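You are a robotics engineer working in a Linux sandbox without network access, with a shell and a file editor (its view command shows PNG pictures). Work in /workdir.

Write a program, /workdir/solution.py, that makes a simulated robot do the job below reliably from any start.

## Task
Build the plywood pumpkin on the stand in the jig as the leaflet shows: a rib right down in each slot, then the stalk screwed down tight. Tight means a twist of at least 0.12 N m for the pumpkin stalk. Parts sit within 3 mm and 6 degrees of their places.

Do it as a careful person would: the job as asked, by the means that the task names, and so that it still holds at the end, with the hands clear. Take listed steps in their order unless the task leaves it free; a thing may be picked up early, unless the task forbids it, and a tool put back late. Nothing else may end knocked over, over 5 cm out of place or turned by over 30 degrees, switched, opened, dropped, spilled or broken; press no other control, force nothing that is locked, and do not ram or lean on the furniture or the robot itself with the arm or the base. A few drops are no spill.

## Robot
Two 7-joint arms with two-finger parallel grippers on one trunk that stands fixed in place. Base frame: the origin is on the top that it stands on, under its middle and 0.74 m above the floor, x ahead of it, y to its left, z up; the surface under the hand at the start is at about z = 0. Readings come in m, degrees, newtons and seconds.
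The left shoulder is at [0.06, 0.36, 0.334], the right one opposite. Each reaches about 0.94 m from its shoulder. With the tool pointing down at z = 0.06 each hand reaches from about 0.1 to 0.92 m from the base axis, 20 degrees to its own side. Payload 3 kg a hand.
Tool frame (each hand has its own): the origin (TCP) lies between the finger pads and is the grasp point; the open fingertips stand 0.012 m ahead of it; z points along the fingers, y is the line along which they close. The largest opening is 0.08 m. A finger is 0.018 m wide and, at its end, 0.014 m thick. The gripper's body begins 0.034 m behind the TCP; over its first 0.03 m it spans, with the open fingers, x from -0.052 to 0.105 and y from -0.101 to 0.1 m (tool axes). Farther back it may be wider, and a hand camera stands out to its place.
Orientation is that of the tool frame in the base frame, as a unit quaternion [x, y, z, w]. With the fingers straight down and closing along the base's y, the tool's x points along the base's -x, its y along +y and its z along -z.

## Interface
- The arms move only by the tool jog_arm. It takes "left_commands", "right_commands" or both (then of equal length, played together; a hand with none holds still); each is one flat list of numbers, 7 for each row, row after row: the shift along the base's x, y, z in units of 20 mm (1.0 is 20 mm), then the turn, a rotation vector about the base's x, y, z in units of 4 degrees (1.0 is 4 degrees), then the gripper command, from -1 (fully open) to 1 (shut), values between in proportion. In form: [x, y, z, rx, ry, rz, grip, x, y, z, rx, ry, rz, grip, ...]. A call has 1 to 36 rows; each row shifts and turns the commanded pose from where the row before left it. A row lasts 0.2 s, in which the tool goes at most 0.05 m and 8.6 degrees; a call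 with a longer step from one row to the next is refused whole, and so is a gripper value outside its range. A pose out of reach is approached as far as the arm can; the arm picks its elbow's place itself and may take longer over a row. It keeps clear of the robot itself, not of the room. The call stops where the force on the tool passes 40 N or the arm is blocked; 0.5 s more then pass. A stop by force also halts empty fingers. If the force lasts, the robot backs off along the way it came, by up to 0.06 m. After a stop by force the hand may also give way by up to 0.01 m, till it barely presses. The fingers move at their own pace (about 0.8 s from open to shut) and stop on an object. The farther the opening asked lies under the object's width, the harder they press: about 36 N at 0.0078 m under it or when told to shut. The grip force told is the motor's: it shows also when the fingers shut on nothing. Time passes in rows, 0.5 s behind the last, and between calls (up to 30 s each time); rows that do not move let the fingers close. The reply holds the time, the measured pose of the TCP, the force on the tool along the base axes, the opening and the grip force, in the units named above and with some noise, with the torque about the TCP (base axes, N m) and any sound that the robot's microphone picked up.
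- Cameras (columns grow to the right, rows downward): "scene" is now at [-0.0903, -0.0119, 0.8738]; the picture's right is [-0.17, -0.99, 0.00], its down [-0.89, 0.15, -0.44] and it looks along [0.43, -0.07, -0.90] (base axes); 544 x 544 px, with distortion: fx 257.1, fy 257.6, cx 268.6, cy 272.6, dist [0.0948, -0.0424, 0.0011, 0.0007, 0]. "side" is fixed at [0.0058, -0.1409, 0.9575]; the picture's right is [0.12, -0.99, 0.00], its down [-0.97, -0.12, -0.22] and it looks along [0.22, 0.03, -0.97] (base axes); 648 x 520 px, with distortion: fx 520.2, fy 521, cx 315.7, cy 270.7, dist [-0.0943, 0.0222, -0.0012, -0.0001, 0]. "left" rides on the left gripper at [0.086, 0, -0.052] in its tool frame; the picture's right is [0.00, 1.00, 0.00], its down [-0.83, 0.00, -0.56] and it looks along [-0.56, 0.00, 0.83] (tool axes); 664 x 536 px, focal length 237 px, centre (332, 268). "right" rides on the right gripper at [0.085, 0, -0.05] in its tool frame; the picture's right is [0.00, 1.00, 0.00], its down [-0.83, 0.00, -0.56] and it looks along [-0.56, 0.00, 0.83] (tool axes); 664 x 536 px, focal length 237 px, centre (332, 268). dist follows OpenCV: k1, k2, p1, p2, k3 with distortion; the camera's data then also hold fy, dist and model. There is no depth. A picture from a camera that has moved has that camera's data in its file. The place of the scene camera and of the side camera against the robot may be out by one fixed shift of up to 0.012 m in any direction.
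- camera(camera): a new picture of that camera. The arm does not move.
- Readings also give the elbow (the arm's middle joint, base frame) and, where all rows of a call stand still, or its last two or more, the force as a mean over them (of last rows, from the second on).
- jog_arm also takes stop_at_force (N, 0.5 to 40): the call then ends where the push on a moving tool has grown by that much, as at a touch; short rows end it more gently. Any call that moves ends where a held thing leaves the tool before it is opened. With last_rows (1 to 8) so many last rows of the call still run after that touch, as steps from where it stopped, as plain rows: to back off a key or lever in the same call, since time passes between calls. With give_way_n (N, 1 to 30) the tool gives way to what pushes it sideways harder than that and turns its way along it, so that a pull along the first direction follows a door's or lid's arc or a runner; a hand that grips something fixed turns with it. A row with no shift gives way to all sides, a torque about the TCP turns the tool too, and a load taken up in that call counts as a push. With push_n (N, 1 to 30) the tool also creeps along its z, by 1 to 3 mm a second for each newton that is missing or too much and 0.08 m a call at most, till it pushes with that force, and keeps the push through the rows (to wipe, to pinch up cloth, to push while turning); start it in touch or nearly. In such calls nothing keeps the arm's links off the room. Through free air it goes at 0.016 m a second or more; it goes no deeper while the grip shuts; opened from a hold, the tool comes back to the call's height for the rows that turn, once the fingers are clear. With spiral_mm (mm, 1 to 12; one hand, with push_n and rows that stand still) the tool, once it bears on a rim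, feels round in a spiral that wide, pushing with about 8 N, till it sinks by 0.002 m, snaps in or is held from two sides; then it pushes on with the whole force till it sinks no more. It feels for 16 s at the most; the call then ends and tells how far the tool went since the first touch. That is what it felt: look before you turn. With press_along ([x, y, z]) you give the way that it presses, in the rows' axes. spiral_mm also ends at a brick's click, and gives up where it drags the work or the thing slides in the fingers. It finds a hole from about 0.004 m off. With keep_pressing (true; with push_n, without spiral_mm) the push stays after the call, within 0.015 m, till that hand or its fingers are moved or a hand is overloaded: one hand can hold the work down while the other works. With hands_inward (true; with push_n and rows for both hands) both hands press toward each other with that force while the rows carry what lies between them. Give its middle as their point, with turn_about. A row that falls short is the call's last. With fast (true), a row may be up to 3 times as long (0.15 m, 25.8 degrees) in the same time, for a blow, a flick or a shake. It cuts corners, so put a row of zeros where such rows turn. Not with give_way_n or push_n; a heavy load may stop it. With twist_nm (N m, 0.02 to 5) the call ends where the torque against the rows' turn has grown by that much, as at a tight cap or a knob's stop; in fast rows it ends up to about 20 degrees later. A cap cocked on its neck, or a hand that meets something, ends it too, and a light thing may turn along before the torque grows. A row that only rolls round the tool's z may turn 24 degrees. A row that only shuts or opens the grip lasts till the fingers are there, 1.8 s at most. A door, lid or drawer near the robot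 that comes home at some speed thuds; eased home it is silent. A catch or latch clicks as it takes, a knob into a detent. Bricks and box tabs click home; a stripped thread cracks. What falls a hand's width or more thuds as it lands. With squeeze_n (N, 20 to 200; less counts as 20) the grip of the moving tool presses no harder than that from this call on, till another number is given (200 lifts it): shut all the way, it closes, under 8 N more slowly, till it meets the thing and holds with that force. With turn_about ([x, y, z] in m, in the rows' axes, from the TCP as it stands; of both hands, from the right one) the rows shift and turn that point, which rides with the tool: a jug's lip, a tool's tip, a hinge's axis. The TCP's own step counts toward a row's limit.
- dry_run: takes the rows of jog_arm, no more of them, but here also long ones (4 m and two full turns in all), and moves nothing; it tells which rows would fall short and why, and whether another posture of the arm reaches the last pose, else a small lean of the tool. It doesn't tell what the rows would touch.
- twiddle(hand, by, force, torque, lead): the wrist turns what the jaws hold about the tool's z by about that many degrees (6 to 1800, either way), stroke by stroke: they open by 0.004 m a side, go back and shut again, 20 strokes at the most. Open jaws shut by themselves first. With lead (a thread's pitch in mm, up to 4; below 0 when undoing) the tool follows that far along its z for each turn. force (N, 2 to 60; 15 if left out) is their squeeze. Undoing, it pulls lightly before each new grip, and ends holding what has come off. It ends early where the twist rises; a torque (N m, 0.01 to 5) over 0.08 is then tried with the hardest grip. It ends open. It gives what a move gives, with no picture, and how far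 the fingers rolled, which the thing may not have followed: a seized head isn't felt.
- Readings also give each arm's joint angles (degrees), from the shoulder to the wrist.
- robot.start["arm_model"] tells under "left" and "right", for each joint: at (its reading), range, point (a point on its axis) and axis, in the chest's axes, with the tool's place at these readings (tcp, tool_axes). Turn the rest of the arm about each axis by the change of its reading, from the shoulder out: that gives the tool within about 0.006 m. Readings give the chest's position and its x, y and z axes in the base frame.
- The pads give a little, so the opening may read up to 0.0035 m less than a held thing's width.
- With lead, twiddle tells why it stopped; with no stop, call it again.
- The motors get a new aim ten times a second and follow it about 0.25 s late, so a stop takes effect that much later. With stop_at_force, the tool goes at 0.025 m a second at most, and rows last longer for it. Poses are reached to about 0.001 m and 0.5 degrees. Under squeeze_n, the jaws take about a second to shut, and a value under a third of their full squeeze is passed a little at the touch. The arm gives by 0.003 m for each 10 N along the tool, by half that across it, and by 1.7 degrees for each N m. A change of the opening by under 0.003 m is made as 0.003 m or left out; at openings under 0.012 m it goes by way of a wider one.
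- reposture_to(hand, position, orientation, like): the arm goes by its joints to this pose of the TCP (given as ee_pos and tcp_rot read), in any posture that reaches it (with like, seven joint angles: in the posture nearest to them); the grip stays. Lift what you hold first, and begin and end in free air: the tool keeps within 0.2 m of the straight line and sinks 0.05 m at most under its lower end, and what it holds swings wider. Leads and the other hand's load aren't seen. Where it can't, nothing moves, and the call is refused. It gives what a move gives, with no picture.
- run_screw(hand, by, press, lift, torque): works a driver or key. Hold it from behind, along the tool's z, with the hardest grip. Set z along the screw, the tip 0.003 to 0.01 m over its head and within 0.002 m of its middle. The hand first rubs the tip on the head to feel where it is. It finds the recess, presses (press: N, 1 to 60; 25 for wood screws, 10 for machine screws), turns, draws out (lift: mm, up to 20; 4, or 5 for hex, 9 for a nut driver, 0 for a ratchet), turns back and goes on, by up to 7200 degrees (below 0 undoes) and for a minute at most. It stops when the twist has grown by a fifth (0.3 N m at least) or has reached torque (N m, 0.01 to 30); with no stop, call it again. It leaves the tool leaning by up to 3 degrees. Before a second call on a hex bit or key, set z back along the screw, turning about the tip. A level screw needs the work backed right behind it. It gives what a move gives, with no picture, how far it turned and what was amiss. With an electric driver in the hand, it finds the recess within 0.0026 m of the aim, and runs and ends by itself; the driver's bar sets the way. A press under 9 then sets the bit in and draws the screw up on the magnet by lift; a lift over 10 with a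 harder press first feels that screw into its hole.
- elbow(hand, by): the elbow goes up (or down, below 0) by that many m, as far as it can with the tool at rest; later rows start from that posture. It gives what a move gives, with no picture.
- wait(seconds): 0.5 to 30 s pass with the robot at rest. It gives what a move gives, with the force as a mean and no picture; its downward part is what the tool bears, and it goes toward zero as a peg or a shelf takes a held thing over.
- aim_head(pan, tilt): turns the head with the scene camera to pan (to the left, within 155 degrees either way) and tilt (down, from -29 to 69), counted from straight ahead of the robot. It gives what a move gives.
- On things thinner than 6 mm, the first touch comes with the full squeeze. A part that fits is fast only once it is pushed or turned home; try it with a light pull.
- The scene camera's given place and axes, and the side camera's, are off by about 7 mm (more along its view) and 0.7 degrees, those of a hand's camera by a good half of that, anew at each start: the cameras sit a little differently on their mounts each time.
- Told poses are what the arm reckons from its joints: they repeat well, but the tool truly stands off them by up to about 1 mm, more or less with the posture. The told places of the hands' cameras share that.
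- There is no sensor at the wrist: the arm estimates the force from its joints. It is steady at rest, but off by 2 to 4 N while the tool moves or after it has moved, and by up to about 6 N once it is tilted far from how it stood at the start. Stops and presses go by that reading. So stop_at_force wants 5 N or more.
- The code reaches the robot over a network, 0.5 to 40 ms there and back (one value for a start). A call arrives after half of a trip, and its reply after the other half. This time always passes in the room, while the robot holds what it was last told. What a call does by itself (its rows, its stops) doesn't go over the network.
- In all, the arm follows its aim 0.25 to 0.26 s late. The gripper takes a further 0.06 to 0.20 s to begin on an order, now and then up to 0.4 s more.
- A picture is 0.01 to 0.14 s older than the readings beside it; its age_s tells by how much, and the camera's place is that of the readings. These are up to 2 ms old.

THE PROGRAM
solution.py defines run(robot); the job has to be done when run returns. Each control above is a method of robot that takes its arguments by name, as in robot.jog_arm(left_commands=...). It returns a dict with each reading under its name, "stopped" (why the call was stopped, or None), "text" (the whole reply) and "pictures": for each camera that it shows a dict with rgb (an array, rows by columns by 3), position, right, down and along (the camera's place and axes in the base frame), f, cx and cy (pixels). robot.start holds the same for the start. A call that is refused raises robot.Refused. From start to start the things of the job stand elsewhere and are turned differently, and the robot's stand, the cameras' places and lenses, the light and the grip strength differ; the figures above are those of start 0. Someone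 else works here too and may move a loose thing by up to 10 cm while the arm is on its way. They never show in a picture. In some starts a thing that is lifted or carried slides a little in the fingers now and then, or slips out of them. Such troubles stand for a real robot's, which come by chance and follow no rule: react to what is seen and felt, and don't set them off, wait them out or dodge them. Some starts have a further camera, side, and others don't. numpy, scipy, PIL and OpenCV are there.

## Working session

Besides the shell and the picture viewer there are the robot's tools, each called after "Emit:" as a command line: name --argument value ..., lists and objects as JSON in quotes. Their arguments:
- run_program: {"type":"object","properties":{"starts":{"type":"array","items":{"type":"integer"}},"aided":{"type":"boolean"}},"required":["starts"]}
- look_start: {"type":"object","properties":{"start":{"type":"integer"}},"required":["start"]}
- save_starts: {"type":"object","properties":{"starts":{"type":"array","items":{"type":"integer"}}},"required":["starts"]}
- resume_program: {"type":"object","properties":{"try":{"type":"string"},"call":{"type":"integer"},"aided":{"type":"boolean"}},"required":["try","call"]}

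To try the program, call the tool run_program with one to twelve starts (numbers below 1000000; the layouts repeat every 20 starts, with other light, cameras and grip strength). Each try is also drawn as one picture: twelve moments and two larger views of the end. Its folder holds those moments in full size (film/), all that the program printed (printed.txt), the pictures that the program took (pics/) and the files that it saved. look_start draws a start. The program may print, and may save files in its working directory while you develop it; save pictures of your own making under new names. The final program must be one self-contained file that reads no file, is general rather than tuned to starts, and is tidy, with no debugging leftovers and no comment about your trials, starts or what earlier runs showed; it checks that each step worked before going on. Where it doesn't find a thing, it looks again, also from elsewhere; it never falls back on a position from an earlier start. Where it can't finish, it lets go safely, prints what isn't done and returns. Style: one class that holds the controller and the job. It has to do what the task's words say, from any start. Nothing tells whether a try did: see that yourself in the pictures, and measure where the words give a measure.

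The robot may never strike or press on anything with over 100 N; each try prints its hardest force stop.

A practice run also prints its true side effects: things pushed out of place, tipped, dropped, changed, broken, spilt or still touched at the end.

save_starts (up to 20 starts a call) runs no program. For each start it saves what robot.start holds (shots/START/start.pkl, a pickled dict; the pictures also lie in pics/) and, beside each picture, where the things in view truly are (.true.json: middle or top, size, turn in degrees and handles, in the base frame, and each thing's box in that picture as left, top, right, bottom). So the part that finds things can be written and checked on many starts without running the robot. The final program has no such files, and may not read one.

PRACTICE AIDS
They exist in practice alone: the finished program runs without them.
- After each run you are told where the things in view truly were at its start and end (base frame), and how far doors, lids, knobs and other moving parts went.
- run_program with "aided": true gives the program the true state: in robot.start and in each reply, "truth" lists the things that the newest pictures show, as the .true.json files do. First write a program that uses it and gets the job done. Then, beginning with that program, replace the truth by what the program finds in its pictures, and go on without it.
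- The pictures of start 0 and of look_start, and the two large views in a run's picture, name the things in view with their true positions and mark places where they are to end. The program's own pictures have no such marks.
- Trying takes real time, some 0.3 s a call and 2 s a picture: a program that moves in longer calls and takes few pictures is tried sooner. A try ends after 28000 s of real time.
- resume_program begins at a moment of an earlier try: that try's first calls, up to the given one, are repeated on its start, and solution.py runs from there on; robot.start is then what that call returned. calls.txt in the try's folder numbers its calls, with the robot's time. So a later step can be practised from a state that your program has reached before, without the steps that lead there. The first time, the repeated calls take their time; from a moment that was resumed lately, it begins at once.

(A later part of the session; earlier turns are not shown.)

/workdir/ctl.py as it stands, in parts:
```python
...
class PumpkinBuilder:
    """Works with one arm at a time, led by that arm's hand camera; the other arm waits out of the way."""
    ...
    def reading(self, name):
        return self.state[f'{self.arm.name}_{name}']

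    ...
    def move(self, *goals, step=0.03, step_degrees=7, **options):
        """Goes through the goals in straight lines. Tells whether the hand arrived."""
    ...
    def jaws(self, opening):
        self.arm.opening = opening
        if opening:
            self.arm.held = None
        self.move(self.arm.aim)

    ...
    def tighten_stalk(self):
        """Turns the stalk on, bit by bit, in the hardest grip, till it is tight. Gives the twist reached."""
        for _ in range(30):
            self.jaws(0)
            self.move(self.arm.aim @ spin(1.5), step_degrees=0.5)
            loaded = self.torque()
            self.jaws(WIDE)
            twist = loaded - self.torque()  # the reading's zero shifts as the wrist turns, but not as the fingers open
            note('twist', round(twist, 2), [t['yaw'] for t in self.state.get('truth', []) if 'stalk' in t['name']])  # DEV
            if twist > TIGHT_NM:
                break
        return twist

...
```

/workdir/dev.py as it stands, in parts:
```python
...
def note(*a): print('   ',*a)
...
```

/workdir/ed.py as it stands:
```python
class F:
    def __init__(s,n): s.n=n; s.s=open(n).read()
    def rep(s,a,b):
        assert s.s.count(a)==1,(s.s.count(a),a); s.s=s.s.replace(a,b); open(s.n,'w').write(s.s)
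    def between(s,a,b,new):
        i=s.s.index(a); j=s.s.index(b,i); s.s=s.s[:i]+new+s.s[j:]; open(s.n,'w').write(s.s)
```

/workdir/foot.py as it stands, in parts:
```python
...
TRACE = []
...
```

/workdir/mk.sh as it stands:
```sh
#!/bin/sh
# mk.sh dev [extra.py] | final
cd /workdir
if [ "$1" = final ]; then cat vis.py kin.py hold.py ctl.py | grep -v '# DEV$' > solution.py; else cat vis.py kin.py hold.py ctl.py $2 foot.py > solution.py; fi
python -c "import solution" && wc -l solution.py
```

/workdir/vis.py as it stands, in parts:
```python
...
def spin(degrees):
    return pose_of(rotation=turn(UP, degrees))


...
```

Emit:
run_program --starts '[240,241,242,243,244,245,246,247,248,249,253,259]'

```text
start 240: the program ran to its end; ended at 524 s after 335 calls; force stops 0; side effects: none; picture: runs/059_start240/film.png
truly, at the start (base frame, m): pumpkin rib middle [0.3, 0.051, 0.067], turned 90.0 degrees; pumpkin rib middle [0.365, 0.051, 0.067], turned 90.0 degrees; pumpkin rib middle [0.43, 0.051, 0.067], turned 90.0 degrees; pumpkin rib middle [0.3, -0.321, 0.067], turned -90.0 degrees; pumpkin rib middle [0.365, -0.321, 0.067], turned -90.0 degrees; pumpkin rib middle [0.43, -0.321, 0.067], turned -90.0 degrees; pumpkin stalk middle [0.169, -0.248, 0.021], turned -78.0 degrees; pumpkin leaflet middle [0.59, -0.082, 0.133], turned -85.0 degrees; bow-tie wedge middle [0.395, 0.2, 0.007], turned -20.0 degrees; slotted oak stand middle [0.365, -0.135, 0.064], turned -90.0 degrees; bow-tie wedge middle [0.325, 0.2, 0.007], turned -120.0 degrees; grooved frame rail middle [0.36, 0.27, 0.011], turned 0.0 degrees
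truly, at the end (base frame, m): pumpkin rib middle [0.322, -0.109, 0.067], turned 149.0 degrees; pumpkin rib middle [0.366, -0.085, 0.067], turned 89.0 degrees; pumpkin rib middle [0.409, -0.111, 0.067], turned 29.0 degrees; pumpkin rib middle [0.321, -0.159, 0.067], turned -151.0 degrees; pumpkin rib middle [0.364, -0.185, 0.067], turned -91.0 degrees; pumpkin rib middle [0.408, -0.161, 0.067], turned -31.0 degrees; pumpkin stalk middle [0.365, -0.135, 0.139], turned -38.0 degrees
Done: all ribs are down in their slots; the stalk is tight (0.51 N m).

start 241: the program ran to its end; ended at 670 s after 449 calls; force stops 0; side effects: none; picture: runs/059_start241/film.png
truly, at the start (base frame, m): pumpkin rib middle [0.3, 0.051, 0.067], turned 90.0 degrees; pumpkin rib middle [0.365, 0.051, 0.067], turned 90.0 degrees; pumpkin rib middle [0.43, 0.051, 0.067], turned 90.0 degrees; pumpkin rib middle [0.3, -0.321, 0.067], turned -90.0 degrees; pumpkin rib middle [0.365, -0.321, 0.067], turned -90.0 degrees; pumpkin rib middle [0.43, -0.321, 0.067], turned -90.0 degrees; pumpkin stalk middle [0.187, -0.118, 0.021], turned -105.0 degrees; pumpkin leaflet middle [0.615, -0.135, 0.133], turned -90.0 degrees; bow-tie wedge middle [0.395, 0.2, 0.007], turned -20.0 degrees; slotted oak stand middle [0.365, -0.135, 0.064], turned -90.0 degrees; grooved frame rail middle [0.36, 0.27, 0.011], turned 0.0 degrees; bow-tie wedge middle [0.325, 0.2, 0.007], turned -120.0 degrees; grooved frame rail middle [0.36, 0.34, 0.011], turned 0.0 degrees
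truly, at the end (base frame, m): pumpkin rib middle [0.322, -0.109, 0.067], turned 150.0 degrees; pumpkin rib middle [0.366, -0.085, 0.067], turned 90.0 degrees; pumpkin rib middle [0.409, -0.111, 0.067], turned 30.0 degrees; pumpkin rib middle [0.321, -0.159, 0.067], turned -150.0 degrees; pumpkin rib middle [0.364, -0.185, 0.067], turned -91.0 degrees; pumpkin rib middle [0.408, -0.161, 0.067], turned -31.0 degrees; pumpkin stalk middle [0.365, -0.135, 0.139], turned -125.0 degrees
Done: all ribs are down in their slots; the stalk is tight (0.42 N m).

start 242: the program ran to its end; ended at 606 s after 404 calls; force stops 0; side effects: none; picture: runs/059_start242/film.png
truly, at the start (base frame, m): pumpkin rib middle [0.3, 0.051, 0.067], turned 90.0 degrees; pumpkin rib middle [0.365, 0.051, 0.067], turned 90.0 degrees; pumpkin rib middle [0.43, 0.051, 0.067], turned 90.0 degrees; pumpkin rib middle [0.3, -0.321, 0.067], turned -90.0 degrees; pumpkin rib middle [0.365, -0.321, 0.067], turned -90.0 degrees; pumpkin rib middle [0.43, -0.321, 0.067], turned -90.0 degrees; pumpkin stalk middle [0.176, -0.257, 0.021], turned -142.0 degrees; pumpkin leaflet middle [0.589, -0.212, 0.133], turned -86.0 degrees; slotted oak stand middle [0.365, -0.135, 0.064], turned -90.0 degrees; bow-tie wedge middle [0.395, 0.2, 0.007], turned -20.0 degrees; bow-tie wedge middle [0.325, 0.2, 0.007], turned -120.0 degrees; grooved frame rail middle [0.36, 0.27, 0.011], turned 0.0 degrees
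truly, at the end (base frame, m): pumpkin rib middle [0.322, -0.109, 0.067], turned 149.0 degrees; pumpkin rib middle [0.366, -0.085, 0.067], turned 90.0 degrees; pumpkin rib middle [0.409, -0.111, 0.067], turned 29.0 degrees; pumpkin rib middle [0.321, -0.159, 0.067], turned -151.0 degrees; pumpkin rib middle [0.364, -0.185, 0.067], turned -91.0 degrees; pumpkin rib middle [0.408, -0.161, 0.067], turned -31.0 degrees; pumpkin stalk middle [0.365, -0.135, 0.139], turned -51.0 degrees
Done: all ribs are down in their slots; the stalk is tight (0.30 N m).

start 243: the program ran to its end; ended at 518 s after 313 calls; force stops 0; side effects: none; picture: runs/059_start243/film.png
truly, at the start (base frame, m): pumpkin rib middle [0.3, 0.051, 0.067], turned 90.0 degrees; pumpkin rib middle [0.365, 0.051, 0.067], turned 90.0 degrees; pumpkin rib middle [0.43, 0.051, 0.067], turned 90.0 degrees; pumpkin rib middle [0.3, -0.321, 0.067], turned -90.0 degrees; pumpkin rib middle [0.365, -0.321, 0.067], turned -90.0 degrees; pumpkin rib middle [0.43, -0.321, 0.067], turned -90.0 degrees; pumpkin stalk middle [0.126, -0.123, 0.021], turned 130.0 degrees; pumpkin leaflet middle [0.59, -0.116, 0.133], turned -85.0 degrees; slotted oak stand middle [0.365, -0.135, 0.064], turned -90.0 degrees; bow-tie wedge middle [0.395, 0.2, 0.007], turned -20.0 degrees; bow-tie wedge middle [0.325, 0.2, 0.007], turned -120.0 degrees; grooved frame rail middle [0.36, 0.27, 0.011], turned 0.0 degrees
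truly, at the end (base frame, m): pumpkin rib middle [0.322, -0.109, 0.067], turned 149.0 degrees; pumpkin rib middle [0.366, -0.085, 0.067], turned 89.0 degrees; pumpkin rib middle [0.409, -0.111, 0.067], turned 29.0 degrees; pumpkin rib middle [0.321, -0.159, 0.067], turned -151.0 degrees; pumpkin rib middle [0.364, -0.185, 0.067], turned -91.0 degrees; pumpkin rib middle [0.408, -0.161, 0.067], turned -31.0 degrees; pumpkin stalk middle [0.365, -0.135, 0.139], turned -97.0 degrees
Done: all ribs are down in their slots; the stalk is tight (0.41 N m).

start 244: the program ran to its end; ended at 525 s after 325 calls; force stops 0; side effects: none; picture: runs/059_start244/film.png
truly, at the start (base frame, m): pumpkin rib middle [0.3, 0.051, 0.067], turned 90.0 degrees; pumpkin rib middle [0.365, 0.051, 0.067], turned 90.0 degrees; pumpkin rib middle [0.43, 0.051, 0.067], turned 90.0 degrees; pumpkin rib middle [0.3, -0.321, 0.067], turned -90.0 degrees; pumpkin rib middle [0.365, -0.321, 0.067], turned -90.0 degrees; pumpkin rib middle [0.43, -0.321, 0.067], turned -90.0 degrees; pumpkin stalk middle [0.185, -0.217, 0.021], turned -120.0 degrees; pumpkin leaflet middle [0.571, -0.176, 0.133], turned -90.0 degrees; slotted oak stand middle [0.365, -0.135, 0.064], turned -90.0 degrees
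truly, at the end (base frame, m): pumpkin rib middle [0.322, -0.109, 0.067], turned 149.0 degrees; pumpkin rib middle [0.366, -0.085, 0.067], turned 89.0 degrees; pumpkin rib middle [0.409, -0.111, 0.067], turned 29.0 degrees; pumpkin rib middle [0.321, -0.159, 0.067], turned -151.0 degrees; pumpkin rib middle [0.364, -0.185, 0.067], turned -91.0 degrees; pumpkin rib middle [0.408, -0.161, 0.067], turned -31.0 degrees; pumpkin stalk middle [0.365, -0.135, 0.139], turned -51.0 degrees
Done: all ribs are down in their slots; the stalk is tight (0.33 N m).

start 245: the program ran to its end; ended at 506 s after 309 calls; force stops 0; side effects: none; picture: runs/059_start245/film.png
truly, at the start (base frame, m): pumpkin rib middle [0.3, 0.051, 0.067], turned 90.0 degrees; pumpkin rib middle [0.365, 0.051, 0.067], turned 90.0 degrees; pumpkin rib middle [0.43, 0.051, 0.067], turned 90.0 degrees; pumpkin rib middle [0.3, -0.321, 0.067], turned -90.0 degrees; pumpkin rib middle [0.365, -0.321, 0.067], turned -90.0 degrees; pumpkin rib middle [0.43, -0.321, 0.067], turned -90.0 degrees; pumpkin stalk middle [0.19, -0.218, 0.021], turned 80.0 degrees; pumpkin leaflet middle [0.584, -0.048, 0.133], turned -83.0 degrees; slotted oak stand middle [0.365, -0.135, 0.064], turned -90.0 degrees; bow-tie wedge middle [0.395, 0.2, 0.007], turned -20.0 degrees; bow-tie wedge middle [0.325, 0.2, 0.007], turned -120.0 degrees; grooved frame rail middle [0.36, 0.27, 0.011], turned 0.0 degrees; grooved frame rail middle [0.36, 0.34, 0.011], turned 0.0 degrees
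truly, at the end (base frame, m): pumpkin rib middle [0.322, -0.109, 0.067], turned 148.0 degrees; pumpkin rib middle [0.366, -0.085, 0.067], turned 89.0 degrees; pumpkin rib middle [0.409, -0.111, 0.067], turned 29.0 degrees; pumpkin rib middle [0.321, -0.159, 0.067], turned -151.0 degrees; pumpkin rib middle [0.364, -0.185, 0.067], turned -91.0 degrees; pumpkin rib middle [0.408, -0.161, 0.067], turned -31.0 degrees; pumpkin stalk middle [0.365, -0.135, 0.139], turned 158.0 degrees
Done: all ribs are down in their slots; the stalk is tight (0.31 N m).

start 246: the program ran to its end; ended at 560 s after 366 calls; force stops 0; side effects: none; picture: runs/059_start246/film.png
truly, at the start (base frame, m): pumpkin rib middle [0.3, 0.051, 0.067], turned 90.0 degrees; pumpkin rib middle [0.365, 0.051, 0.067], turned 90.0 degrees; pumpkin rib middle [0.43, 0.051, 0.067], turned 90.0 degrees; pumpkin rib middle [0.3, -0.321, 0.067], turned -90.0 degrees; pumpkin rib middle [0.365, -0.321, 0.067], turned -90.0 degrees; pumpkin rib middle [0.43, -0.321, 0.067], turned -90.0 degrees; pumpkin stalk middle [0.17, -0.118, 0.021], turned 160.0 degrees; pumpkin leaflet middle [0.606, -0.033, 0.133], turned -92.0 degrees; slotted oak stand middle [0.365, -0.135, 0.064], turned -90.0 degrees; bow-tie wedge middle [0.395, 0.2, 0.007], turned -20.0 degrees; bow-tie wedge middle [0.325, 0.2, 0.007], turned -120.0 degrees; grooved frame rail middle [0.36, 0.27, 0.011], turned 0.0 degrees
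truly, at the end (base frame, m): pumpkin rib middle [0.322, -0.109, 0.067], turned 149.0 degrees; pumpkin rib middle [0.366, -0.085, 0.067], turned 90.0 degrees; pumpkin rib middle [0.409, -0.111, 0.067], turned 29.0 degrees; pumpkin rib middle [0.321, -0.159, 0.067], turned -151.0 degrees; pumpkin rib middle [0.364, -0.185, 0.067], turned -91.0 degrees; pumpkin rib middle [0.408, -0.161, 0.067], turned -31.0 degrees; pumpkin stalk middle [0.365, -0.135, 0.139], turned -159.0 degrees
Done: all ribs are down in their slots; the stalk is tight (0.78 N m).

start 247: the program ran to its end; ended at 875 s after 565 calls; force stops 0; side effects: none; picture: runs/059_start247/film.png
truly, at the start (base frame, m): pumpkin rib middle [0.3, 0.051, 0.067], turned 90.0 degrees; pumpkin rib middle [0.365, 0.051, 0.067], turned 90.0 degrees; pumpkin rib middle [0.43, 0.051, 0.067], turned 90.0 degrees; pumpkin rib middle [0.3, -0.321, 0.067], turned -90.0 degrees; pumpkin rib middle [0.365, -0.321, 0.067], turned -90.0 degrees; pumpkin rib middle [0.43, -0.321, 0.067], turned -90.0 degrees; pumpkin stalk middle [0.169, -0.174, 0.021], turned -92.0 degrees; pumpkin leaflet middle [0.587, -0.122, 0.133], turned -95.0 degrees; bow-tie wedge middle [0.395, 0.2, 0.007], turned -20.0 degrees; bow-tie wedge middle [0.325, 0.2, 0.007], turned -120.0 degrees; slotted oak stand middle [0.365, -0.135, 0.064], turned -90.0 degrees; grooved frame rail middle [0.36, 0.27, 0.011], turned 0.0 degrees; grooved frame rail middle [0.36, 0.34, 0.011], turned 0.0 degrees
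truly, at the end (base frame, m): pumpkin rib middle [0.322, -0.109, 0.067], turned 149.0 degrees; pumpkin rib middle [0.366, -0.085, 0.067], turned 89.0 degrees; pumpkin rib middle [0.409, -0.111, 0.067], turned 29.0 degrees; pumpkin rib middle [0.321, -0.159, 0.067], turned -151.0 degrees; pumpkin rib middle [0.364, -0.185, 0.067], turned -91.0 degrees; pumpkin rib middle [0.408, -0.161, 0.067], turned -31.0 degrees; pumpkin stalk middle [0.365, -0.135, 0.139], turned -87.0 degrees
Done: all ribs are down in their slots; the stalk is tight (0.61 N m).

start 248: the program ran to its end; ended at 696 s after 508 calls; force stops 0; side effects: none; picture: runs/059_start248/film.png
truly, at the start (base frame, m): pumpkin rib middle [0.25, 0.051, 0.067], turned 90.0 degrees; pumpkin rib middle [0.315, 0.051, 0.067], turned 90.0 degrees; pumpkin rib middle [0.38, 0.051, 0.067], turned 90.0 degrees; pumpkin rib middle [0.25, -0.321, 0.067], turned -90.0 degrees; pumpkin rib middle [0.315, -0.321, 0.067], turned -90.0 degrees; pumpkin rib middle [0.38, -0.321, 0.067], turned -90.0 degrees; pumpkin stalk middle [0.067, -0.179, 0.021], turned 42.0 degrees; pumpkin leaflet middle [0.542, -0.126, 0.133], turned -86.0 degrees; bow-tie wedge middle [0.345, 0.2, 0.007], turned -20.0 degrees; slotted oak stand middle [0.315, -0.135, 0.064], turned -90.0 degrees; bow-tie wedge middle [0.275, 0.2, 0.007], turned -120.0 degrees; grooved frame rail middle [0.31, 0.27, 0.011], turned 0.0 degrees; grooved frame rail middle [0.31, 0.34, 0.011], turned 0.0 degrees
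truly, at the end (base frame, m): pumpkin rib middle [0.272, -0.109, 0.067], turned 149.0 degrees; pumpkin rib middle [0.359, -0.111, 0.067], turned 29.0 degrees; pumpkin rib middle [0.316, -0.085, 0.067], turned 89.0 degrees; pumpkin rib middle [0.271, -0.159, 0.067], turned -150.0 degrees; pumpkin rib middle [0.314, -0.185, 0.067], turned -91.0 degrees; pumpkin rib middle [0.358, -0.161, 0.067], turned -31.0 degrees; pumpkin stalk middle [0.315, -0.135, 0.139], turned -72.0 degrees
Done: all ribs are down in their slots; the stalk is tight (0.44 N m).

start 249: the program ran to its end; ended at 523 s after 319 calls; force stops 0; side effects: none; picture: runs/059_start249/film.png
truly, at the start (base frame, m): pumpkin rib middle [0.3, 0.051, 0.067], turned 90.0 degrees; pumpkin rib middle [0.365, 0.051, 0.067], turned 90.0 degrees; pumpkin rib middle [0.43, 0.051, 0.067], turned 90.0 degrees; pumpkin rib middle [0.3, -0.321, 0.067], turned -90.0 degrees; pumpkin rib middle [0.365, -0.321, 0.067], turned -90.0 degrees; pumpkin rib middle [0.43, -0.321, 0.067], turned -90.0 degrees; pumpkin stalk middle [0.173, -0.221, 0.021], turned 138.0 degrees; pumpkin leaflet middle [0.569, -0.096, 0.133], turned -88.0 degrees; bow-tie wedge middle [0.395, 0.2, 0.007], turned -20.0 degrees; slotted oak stand middle [0.365, -0.135, 0.064], turned -90.0 degrees; bow-tie wedge middle [0.325, 0.2, 0.007], turned -120.0 degrees; grooved frame rail middle [0.36, 0.27, 0.011], turned 0.0 degrees; grooved frame rail middle [0.36, 0.34, 0.011], turned 0.0 degrees
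truly, at the end (base frame, m): pumpkin rib middle [0.322, -0.109, 0.067], turned 149.0 degrees; pumpkin rib middle [0.366, -0.085, 0.067], turned 89.0 degrees; pumpkin rib middle [0.409, -0.111, 0.067], turned 29.0 degrees; pumpkin rib middle [0.321, -0.159, 0.067], turned -151.0 degrees; pumpkin rib middle [0.364, -0.185, 0.067], turned -91.0 degrees; pumpkin rib middle [0.408, -0.161, 0.067], turned -31.0 degrees; pumpkin stalk middle [0.365, -0.135, 0.139], turned -106.0 degrees
Done: all ribs are down in their slots; the stalk is tight (0.59 N m).

start 253: the program ran to its end; ended at 530 s after 346 calls; force stops 0; side effects: none; picture: runs/059_start253/film.png
truly, at the start (base frame, m): pumpkin rib middle [0.25, 0.051, 0.067], turned 90.0 degrees; pumpkin rib middle [0.315, 0.051, 0.067], turned 90.0 degrees; pumpkin rib middle [0.38, 0.051, 0.067], turned 90.0 degrees; pumpkin rib middle [0.25, -0.321, 0.067], turned -90.0 degrees; pumpkin rib middle [0.315, -0.321, 0.067], turned -90.0 degrees; pumpkin rib middle [0.38, -0.321, 0.067], turned -90.0 degrees; pumpkin stalk middle [0.163, -0.212, 0.021], turned 121.0 degrees; pumpkin leaflet middle [0.526, -0.142, 0.133], turned -93.0 degrees; slotted oak stand middle [0.315, -0.135, 0.064], turned -90.0 degrees; bow-tie wedge middle [0.345, 0.2, 0.007], turned -20.0 degrees
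truly, at the end (base frame, m): pumpkin rib middle [0.272, -0.109, 0.067], turned 149.0 degrees; pumpkin rib middle [0.316, -0.085, 0.067], turned 89.0 degrees; pumpkin rib middle [0.359, -0.111, 0.067], turned 29.0 degrees; pumpkin rib middle [0.271, -0.159, 0.067], turned -150.0 degrees; pumpkin rib middle [0.314, -0.185, 0.067], turned -91.0 degrees; pumpkin rib middle [0.358, -0.161, 0.067], turned -31.0 degrees; pumpkin stalk middle [0.315, -0.135, 0.139], turned 174.0 degrees
Done: all ribs are down in their slots; the stalk is tight (0.54 N m).

start 259: the program ran to its end; ended at 607 s after 405 calls; force stops 0; side effects: none; picture: runs/059_start259/film.png
truly, at the start (base frame, m): pumpkin rib middle [0.3, 0.001, 0.067], turned 90.0 degrees; pumpkin rib middle [0.365, 0.001, 0.067], turned 90.0 degrees; pumpkin rib middle [0.43, 0.001, 0.067], turned 90.0 degrees; pumpkin rib middle [0.3, -0.371, 0.067], turned -90.0 degrees; pumpkin rib middle [0.365, -0.371, 0.067], turned -90.0 degrees; pumpkin rib middle [0.43, -0.371, 0.067], turned -90.0 degrees; pumpkin stalk middle [0.136, -0.257, 0.021], turned 167.0 degrees; pumpkin leaflet middle [0.585, -0.246, 0.133], turned -82.0 degrees; slotted oak stand middle [0.365, -0.185, 0.064], turned -90.0 degrees; bow-tie wedge middle [0.395, 0.15, 0.007], turned -20.0 degrees; bow-tie wedge middle [0.325, 0.15, 0.007], turned -120.0 degrees; grooved frame rail middle [0.36, 0.22, 0.011], turned 0.0 degrees
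truly, at the end (base frame, m): pumpkin rib middle [0.322, -0.159, 0.067], turned 149.0 degrees; pumpkin rib middle [0.366, -0.134, 0.067], turned 89.0 degrees; pumpkin rib middle [0.409, -0.161, 0.067], turned 30.0 degrees; pumpkin rib middle [0.321, -0.209, 0.067], turned -152.0 degrees; pumpkin rib middle [0.364, -0.235, 0.067], turned -91.0 degrees; pumpkin rib middle [0.408, -0.211, 0.067], turned -31.0 degrees; pumpkin stalk middle [0.365, -0.185, 0.139], turned -73.0 degrees
Done: all ribs are down in their slots; the stalk is tight (0.36 N m).
```

```bash
cd /workdir; for r in runs/059_*; do n=$(grep twiddle $r/calls.txt | tail -1 | cut -d' ' -f1); echo "$r twiddles $(grep -c twiddle $r/calls.txt) last $n waits-after $(awk -v n=$n '$1>n && /wait/' $r/calls.txt | wc -l) total $(wc -l < $r/calls.txt)"; done; tail -30 runs/059_start246/calls.txt | tr '\n' ';'
```

```text
runs/059_start240 twiddles 3 last 297 waits-after 6 total 331
runs/059_start241 twiddles 3 last 421 waits-after 2 total 445
runs/059_start242 twiddles 3 last 375 waits-after 4 total 404
runs/059_start243 twiddles 3 last 279 waits-after 6 total 313
runs/059_start244 twiddles 2 last 296 waits-after 4 total 325
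runs/059_start245 twiddles 3 last 285 waits-after 2 total 309
runs/059_start246 twiddles 2 last 332 waits-after 6 total 366
runs/059_start247 twiddles 3 last 523 waits-after 6 total 557
runs/059_start248 twiddles 3 last 453 waits-after 14 total 507
runs/059_start249 twiddles 3 last 285 waits-after 6 total 319
runs/059_start253 twiddles 3 last 312 waits-after 6 total 346
runs/059_start259 twiddles 3 last 371 waits-after 6 total 405
337 532.7 s wait;338 533.8 s jog_arm;339 535.1 s jog_arm;340 536.2 s wait;341 537.1 s jog_arm;342 538.1 s wait;343 539.2 s jog_arm;344 540.5 s jog_arm;345 541.5 s wait;346 542.7 s jog_arm;347 543.7 s wait;348 544.4 s jog_arm;349 545.7 s jog_arm;350 545.7 s camera;351 546.0 s dry_run;352 546.0 s dry_run;353 548.8 s reposture_to;354 548.8 s dry_run;355 548.8 s camera;356 548.9 s dry_run;357 548.9 s dry_run;358 552.3 s reposture_to;359 552.3 s dry_run;360 552.3 s camera;361 552.4 s dry_run;362 552.4 s dry_run;363 556.2 s reposture_to;364 556.2 s dry_run;365 556.2 s camera;366 560.1 s reposture_to;
```

```bash
cd /workdir && cat > x.py <<'EOF'

def run(robot):
    b = PumpkinBuilder(robot); b.arm = b.arms[0] if robot.start['left_ee_pos'][2] < robot.start['right_ee_pos'][2] else b.arms[1]
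    b.arm.opening = b.reading('gripper_width')
    for k in range(3):
        note('X', b.tighten_stalk())
    print([l for l in TRACE if l.startswith('    twist')], 'crack' in ' '.join(TRACE), max(r[b.arm.name + '_grip_force'] for _, _, r in robot.log))
EOF
./mk.sh dev x.py
```

```text
2271 solution.py
```

Emit:
resume_program --try "059_start246" --call 332 --aided true

```text
start 246: the program ran to its end; ended at 550 s after 20 calls; force stops 0; side effects: none; picture: runs/060_start246/film.png
truly, at the start (base frame, m): pumpkin rib middle [0.3, 0.051, 0.067], turned 90.0 degrees; pumpkin rib middle [0.365, 0.051, 0.067], turned 90.0 degrees; pumpkin rib middle [0.43, 0.051, 0.067], turned 90.0 degrees; pumpkin rib middle [0.3, -0.321, 0.067], turned -90.0 degrees; pumpkin rib middle [0.365, -0.321, 0.067], turned -90.0 degrees; pumpkin rib middle [0.43, -0.321, 0.067], turned -90.0 degrees; pumpkin stalk middle [0.17, -0.118, 0.021], turned 160.0 degrees; pumpkin leaflet middle [0.606, -0.033, 0.133], turned -92.0 degrees; slotted oak stand middle [0.365, -0.135, 0.064], turned -90.0 degrees; bow-tie wedge middle [0.395, 0.2, 0.007], turned -20.0 degrees; bow-tie wedge middle [0.325, 0.2, 0.007], turned -120.0 degrees; grooved frame rail middle [0.36, 0.27, 0.011], turned 0.0 degrees
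truly, at the end (base frame, m): pumpkin rib middle [0.322, -0.109, 0.067], turned 149.0 degrees; pumpkin rib middle [0.366, -0.085, 0.067], turned 90.0 degrees; pumpkin rib middle [0.409, -0.111, 0.067], turned 29.0 degrees; pumpkin rib middle [0.321, -0.159, 0.067], turned -151.0 degrees; pumpkin rib middle [0.364, -0.185, 0.067], turned -91.0 degrees; pumpkin rib middle [0.408, -0.161, 0.067], turned -31.0 degrees; pumpkin stalk middle [0.365, -0.135, 0.139], turned -159.0 degrees; slotted oak stand middle [0.365, -0.135, 0.064], turned -91.0 degrees; pumpkin leaflet middle [0.606, -0.033, 0.133], turned -92.0 degrees; bow-tie wedge middle [0.395, 0.2, 0.007], turned -20.0 degrees; bow-tie wedge middle [0.325, 0.2, 0.007], turned -120.0 degrees; grooved frame rail middle [0.36, 0.27, 0.011], turned 0.0 degrees
['    twist 0.13 [-158.0]', '    twist 0.33 [-158.0]', '    twist 0.57 [-159.0]', '    twist 0.57 [-159.0]'] False 34.6
-0.359 X X X pecks 0
```

```bash
cd /workdir && python - <<'EOF'
from ed import F
f = F('ctl.py')
f.rep("""        for _ in range(30):
            self.jaws(0)
            self.move(self.arm.aim @ spin(1.5), step_degrees=0.5)""", """        for _ in range(45):
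            self.jaws(0)
            self.move(self.arm.aim @ spin(1), step_degrees=0.5)""")
EOF
cat > x.py <<'EOF'

def run(robot):
    b = PumpkinBuilder(robot); b.arm = b.arms[0] if robot.start['left_ee_pos'][2] < robot.start['right_ee_pos'][2] else b.arms[1]
    b.arm.opening = b.reading('gripper_width')
    for k in range(14):
        note('X', b.tighten_stalk())
    print(' '.join([l[10:] for l in TRACE if l.startswith('    twist')]), 'crack' in ' '.join(TRACE), max(r[b.arm.name + '_grip_force'] for _, _, r in robot.log))
EOF
./mk.sh dev x.py
```

```text
2271 solution.py
```

Emit:
resume_program --try "059_start246" --call 332 --aided true

```text
start 246: the program ran to its end; ended at 626 s after 95 calls; force stops 0; side effects: none; picture: runs/061_start246/film.png
truly, at the start (base frame, m): pumpkin rib middle [0.3, 0.051, 0.067], turned 90.0 degrees; pumpkin rib middle [0.365, 0.051, 0.067], turned 90.0 degrees; pumpkin rib middle [0.43, 0.051, 0.067], turned 90.0 degrees; pumpkin rib middle [0.3, -0.321, 0.067], turned -90.0 degrees; pumpkin rib middle [0.365, -0.321, 0.067], turned -90.0 degrees; pumpkin rib middle [0.43, -0.321, 0.067], turned -90.0 degrees; pumpkin stalk middle [0.17, -0.118, 0.021], turned 160.0 degrees; pumpkin leaflet middle [0.606, -0.033, 0.133], turned -92.0 degrees; slotted oak stand middle [0.365, -0.135, 0.064], turned -90.0 degrees; bow-tie wedge middle [0.395, 0.2, 0.007], turned -20.0 degrees; bow-tie wedge middle [0.325, 0.2, 0.007], turned -120.0 degrees; grooved frame rail middle [0.36, 0.27, 0.011], turned 0.0 degrees
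truly, at the end (base frame, m): pumpkin rib middle [0.322, -0.109, 0.067], turned 149.0 degrees; pumpkin rib middle [0.366, -0.085, 0.067], turned 90.0 degrees; pumpkin rib middle [0.409, -0.111, 0.067], turned 29.0 degrees; pumpkin rib middle [0.321, -0.159, 0.067], turned -151.0 degrees; pumpkin rib middle [0.364, -0.185, 0.067], turned -91.0 degrees; pumpkin rib middle [0.408, -0.161, 0.067], turned -31.0 degrees; pumpkin stalk middle [0.365, -0.135, 0.139], turned -159.0 degrees; slotted oak stand middle [0.365, -0.135, 0.064], turned -91.0 degrees; pumpkin leaflet middle [0.606, -0.033, 0.133], turned -92.0 degrees; bow-tie wedge middle [0.395, 0.2, 0.007], turned -20.0 degrees; bow-tie wedge middle [0.325, 0.2, 0.007], turned -120.0 degrees; grooved frame rail middle [0.36, 0.27, 0.011], turned 0.0 degrees
0.04 [-157.0] 0.1 [-158.0] 0.18 [-158.0] 0.36 [-159.0] 0.51 [-159.0] 0.54 [-159.0] 0.46 [-159.0] 0.46 [-159.0] 0.49 [-159.0] 0.31 [-159.0] 0.37 [-159.0] 0.4 [-159.0] 0.26 [-159.0] 0.46 [-159.0] 0.41 [-159.0] 0.42 [-159.0] 0.48 [-159.0] 0.15 [-159.0] 0.41 [-159.0] False 34.8
-0.359 X X X X X X X X X X X X X X pecks 0
```

Emit:
resume_program --try "054_start239" --call 402 --aided true

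```text
start 239: the program ran to its end; ended at 864 s after 220 calls; force stops 0; side effects: none; picture: runs/062_start239/film.png
truly, at the start (base frame, m): pumpkin rib middle [0.3, 0.001, 0.067], turned 90.0 degrees; pumpkin rib middle [0.365, 0.001, 0.067], turned 90.0 degrees; pumpkin rib middle [0.43, 0.001, 0.067], turned 90.0 degrees; pumpkin rib middle [0.3, -0.371, 0.067], turned -90.0 degrees; pumpkin rib middle [0.365, -0.371, 0.067], turned -90.0 degrees; pumpkin rib middle [0.43, -0.371, 0.067], turned -90.0 degrees; pumpkin stalk middle [0.136, -0.257, 0.021], turned 167.0 degrees; pumpkin leaflet middle [0.585, -0.246, 0.133], turned -82.0 degrees; slotted oak stand middle [0.365, -0.185, 0.064], turned -90.0 degrees; bow-tie wedge middle [0.395, 0.15, 0.007], turned -20.0 degrees; bow-tie wedge middle [0.325, 0.15, 0.007], turned -120.0 degrees; grooved frame rail middle [0.36, 0.22, 0.011], turned 0.0 degrees
truly, at the end (base frame, m): pumpkin rib middle [0.322, -0.159, 0.067], turned 149.0 degrees; pumpkin rib middle [0.366, -0.135, 0.067], turned 89.0 degrees; pumpkin rib middle [0.409, -0.161, 0.067], turned 29.0 degrees; pumpkin rib middle [0.321, -0.209, 0.067], turned -151.0 degrees; pumpkin rib middle [0.364, -0.235, 0.067], turned -91.0 degrees; pumpkin rib middle [0.408, -0.211, 0.067], turned -31.0 degrees; pumpkin stalk middle [0.365, -0.185, 0.139], turned 118.0 degrees; slotted oak stand middle [0.365, -0.185, 0.064], turned -91.0 degrees; pumpkin leaflet middle [0.585, -0.246, 0.133], turned -82.0 degrees; bow-tie wedge middle [0.395, 0.15, 0.007], turned -20.0 degrees; bow-tie wedge middle [0.325, 0.15, 0.007], turned -120.0 degrees; grooved frame rail middle [0.36, 0.22, 0.011], turned 0.0 degrees
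0.14 [127.0] 0.13 [126.0] 0.14 [125.0] 0.14 [125.0] 0.17 [124.0] 0.16 [123.0] 0.18 [122.0] 0.15 [122.0] 0.17 [121.0] 0.06 [120.0] 0.18 [119.0] 0.18 [119.0] 0.2 [118.0] 0.3 [118.0] 0.32 [118.0] 0.4 [118.0] 0.32 [118.0] 0.32 [118.0] 0.34 [118.0] 0.27 [118.0] 0.31 [118.0] 0.29 [118.0] 0.31 [118.0] 0.26 [118.0] 0.25 [118.0] 0.25 [118.0] 0.23 [118.0] 0.23 [118.0] 0.21 [118.0] 0.21 [118.0] 0.23 [118.0] 0.21 [118.0] 0.21 [118.0] 0.1 [118.0] 0.2 [118.0] 0.18 [118.0] 0.29 [118.0] 0.19 [118.0] 0.15 [118.0] 0.14 [118.0] 0.37 [118.0] 0.33 [118.0] 0.36 [118.0] 0.29 [118.0] False 22.2
-0.3081 X X X X X X X X X X X X X X pecks 0
```

```bash
cd /workdir && ./mk.sh final && awk 'length>120' solution.py | wc -l; grep -nE "note\(|DEV|truth|pickle|open\(" solution.py; mkdir -p keep/063 && cp vis.py kin.py hold.py ctl.py solution.py keep/063/ && diff keep/059/solution.py solution.py
```

```text
2170 solution.py
0
2086c2086
<         for _ in range(30):
---
>         for _ in range(45):
2088c2088
<             self.move(self.arm.aim @ spin(1.5), step_degrees=0.5)
---
>             self.move(self.arm.aim @ spin(1), step_degrees=0.5)
```

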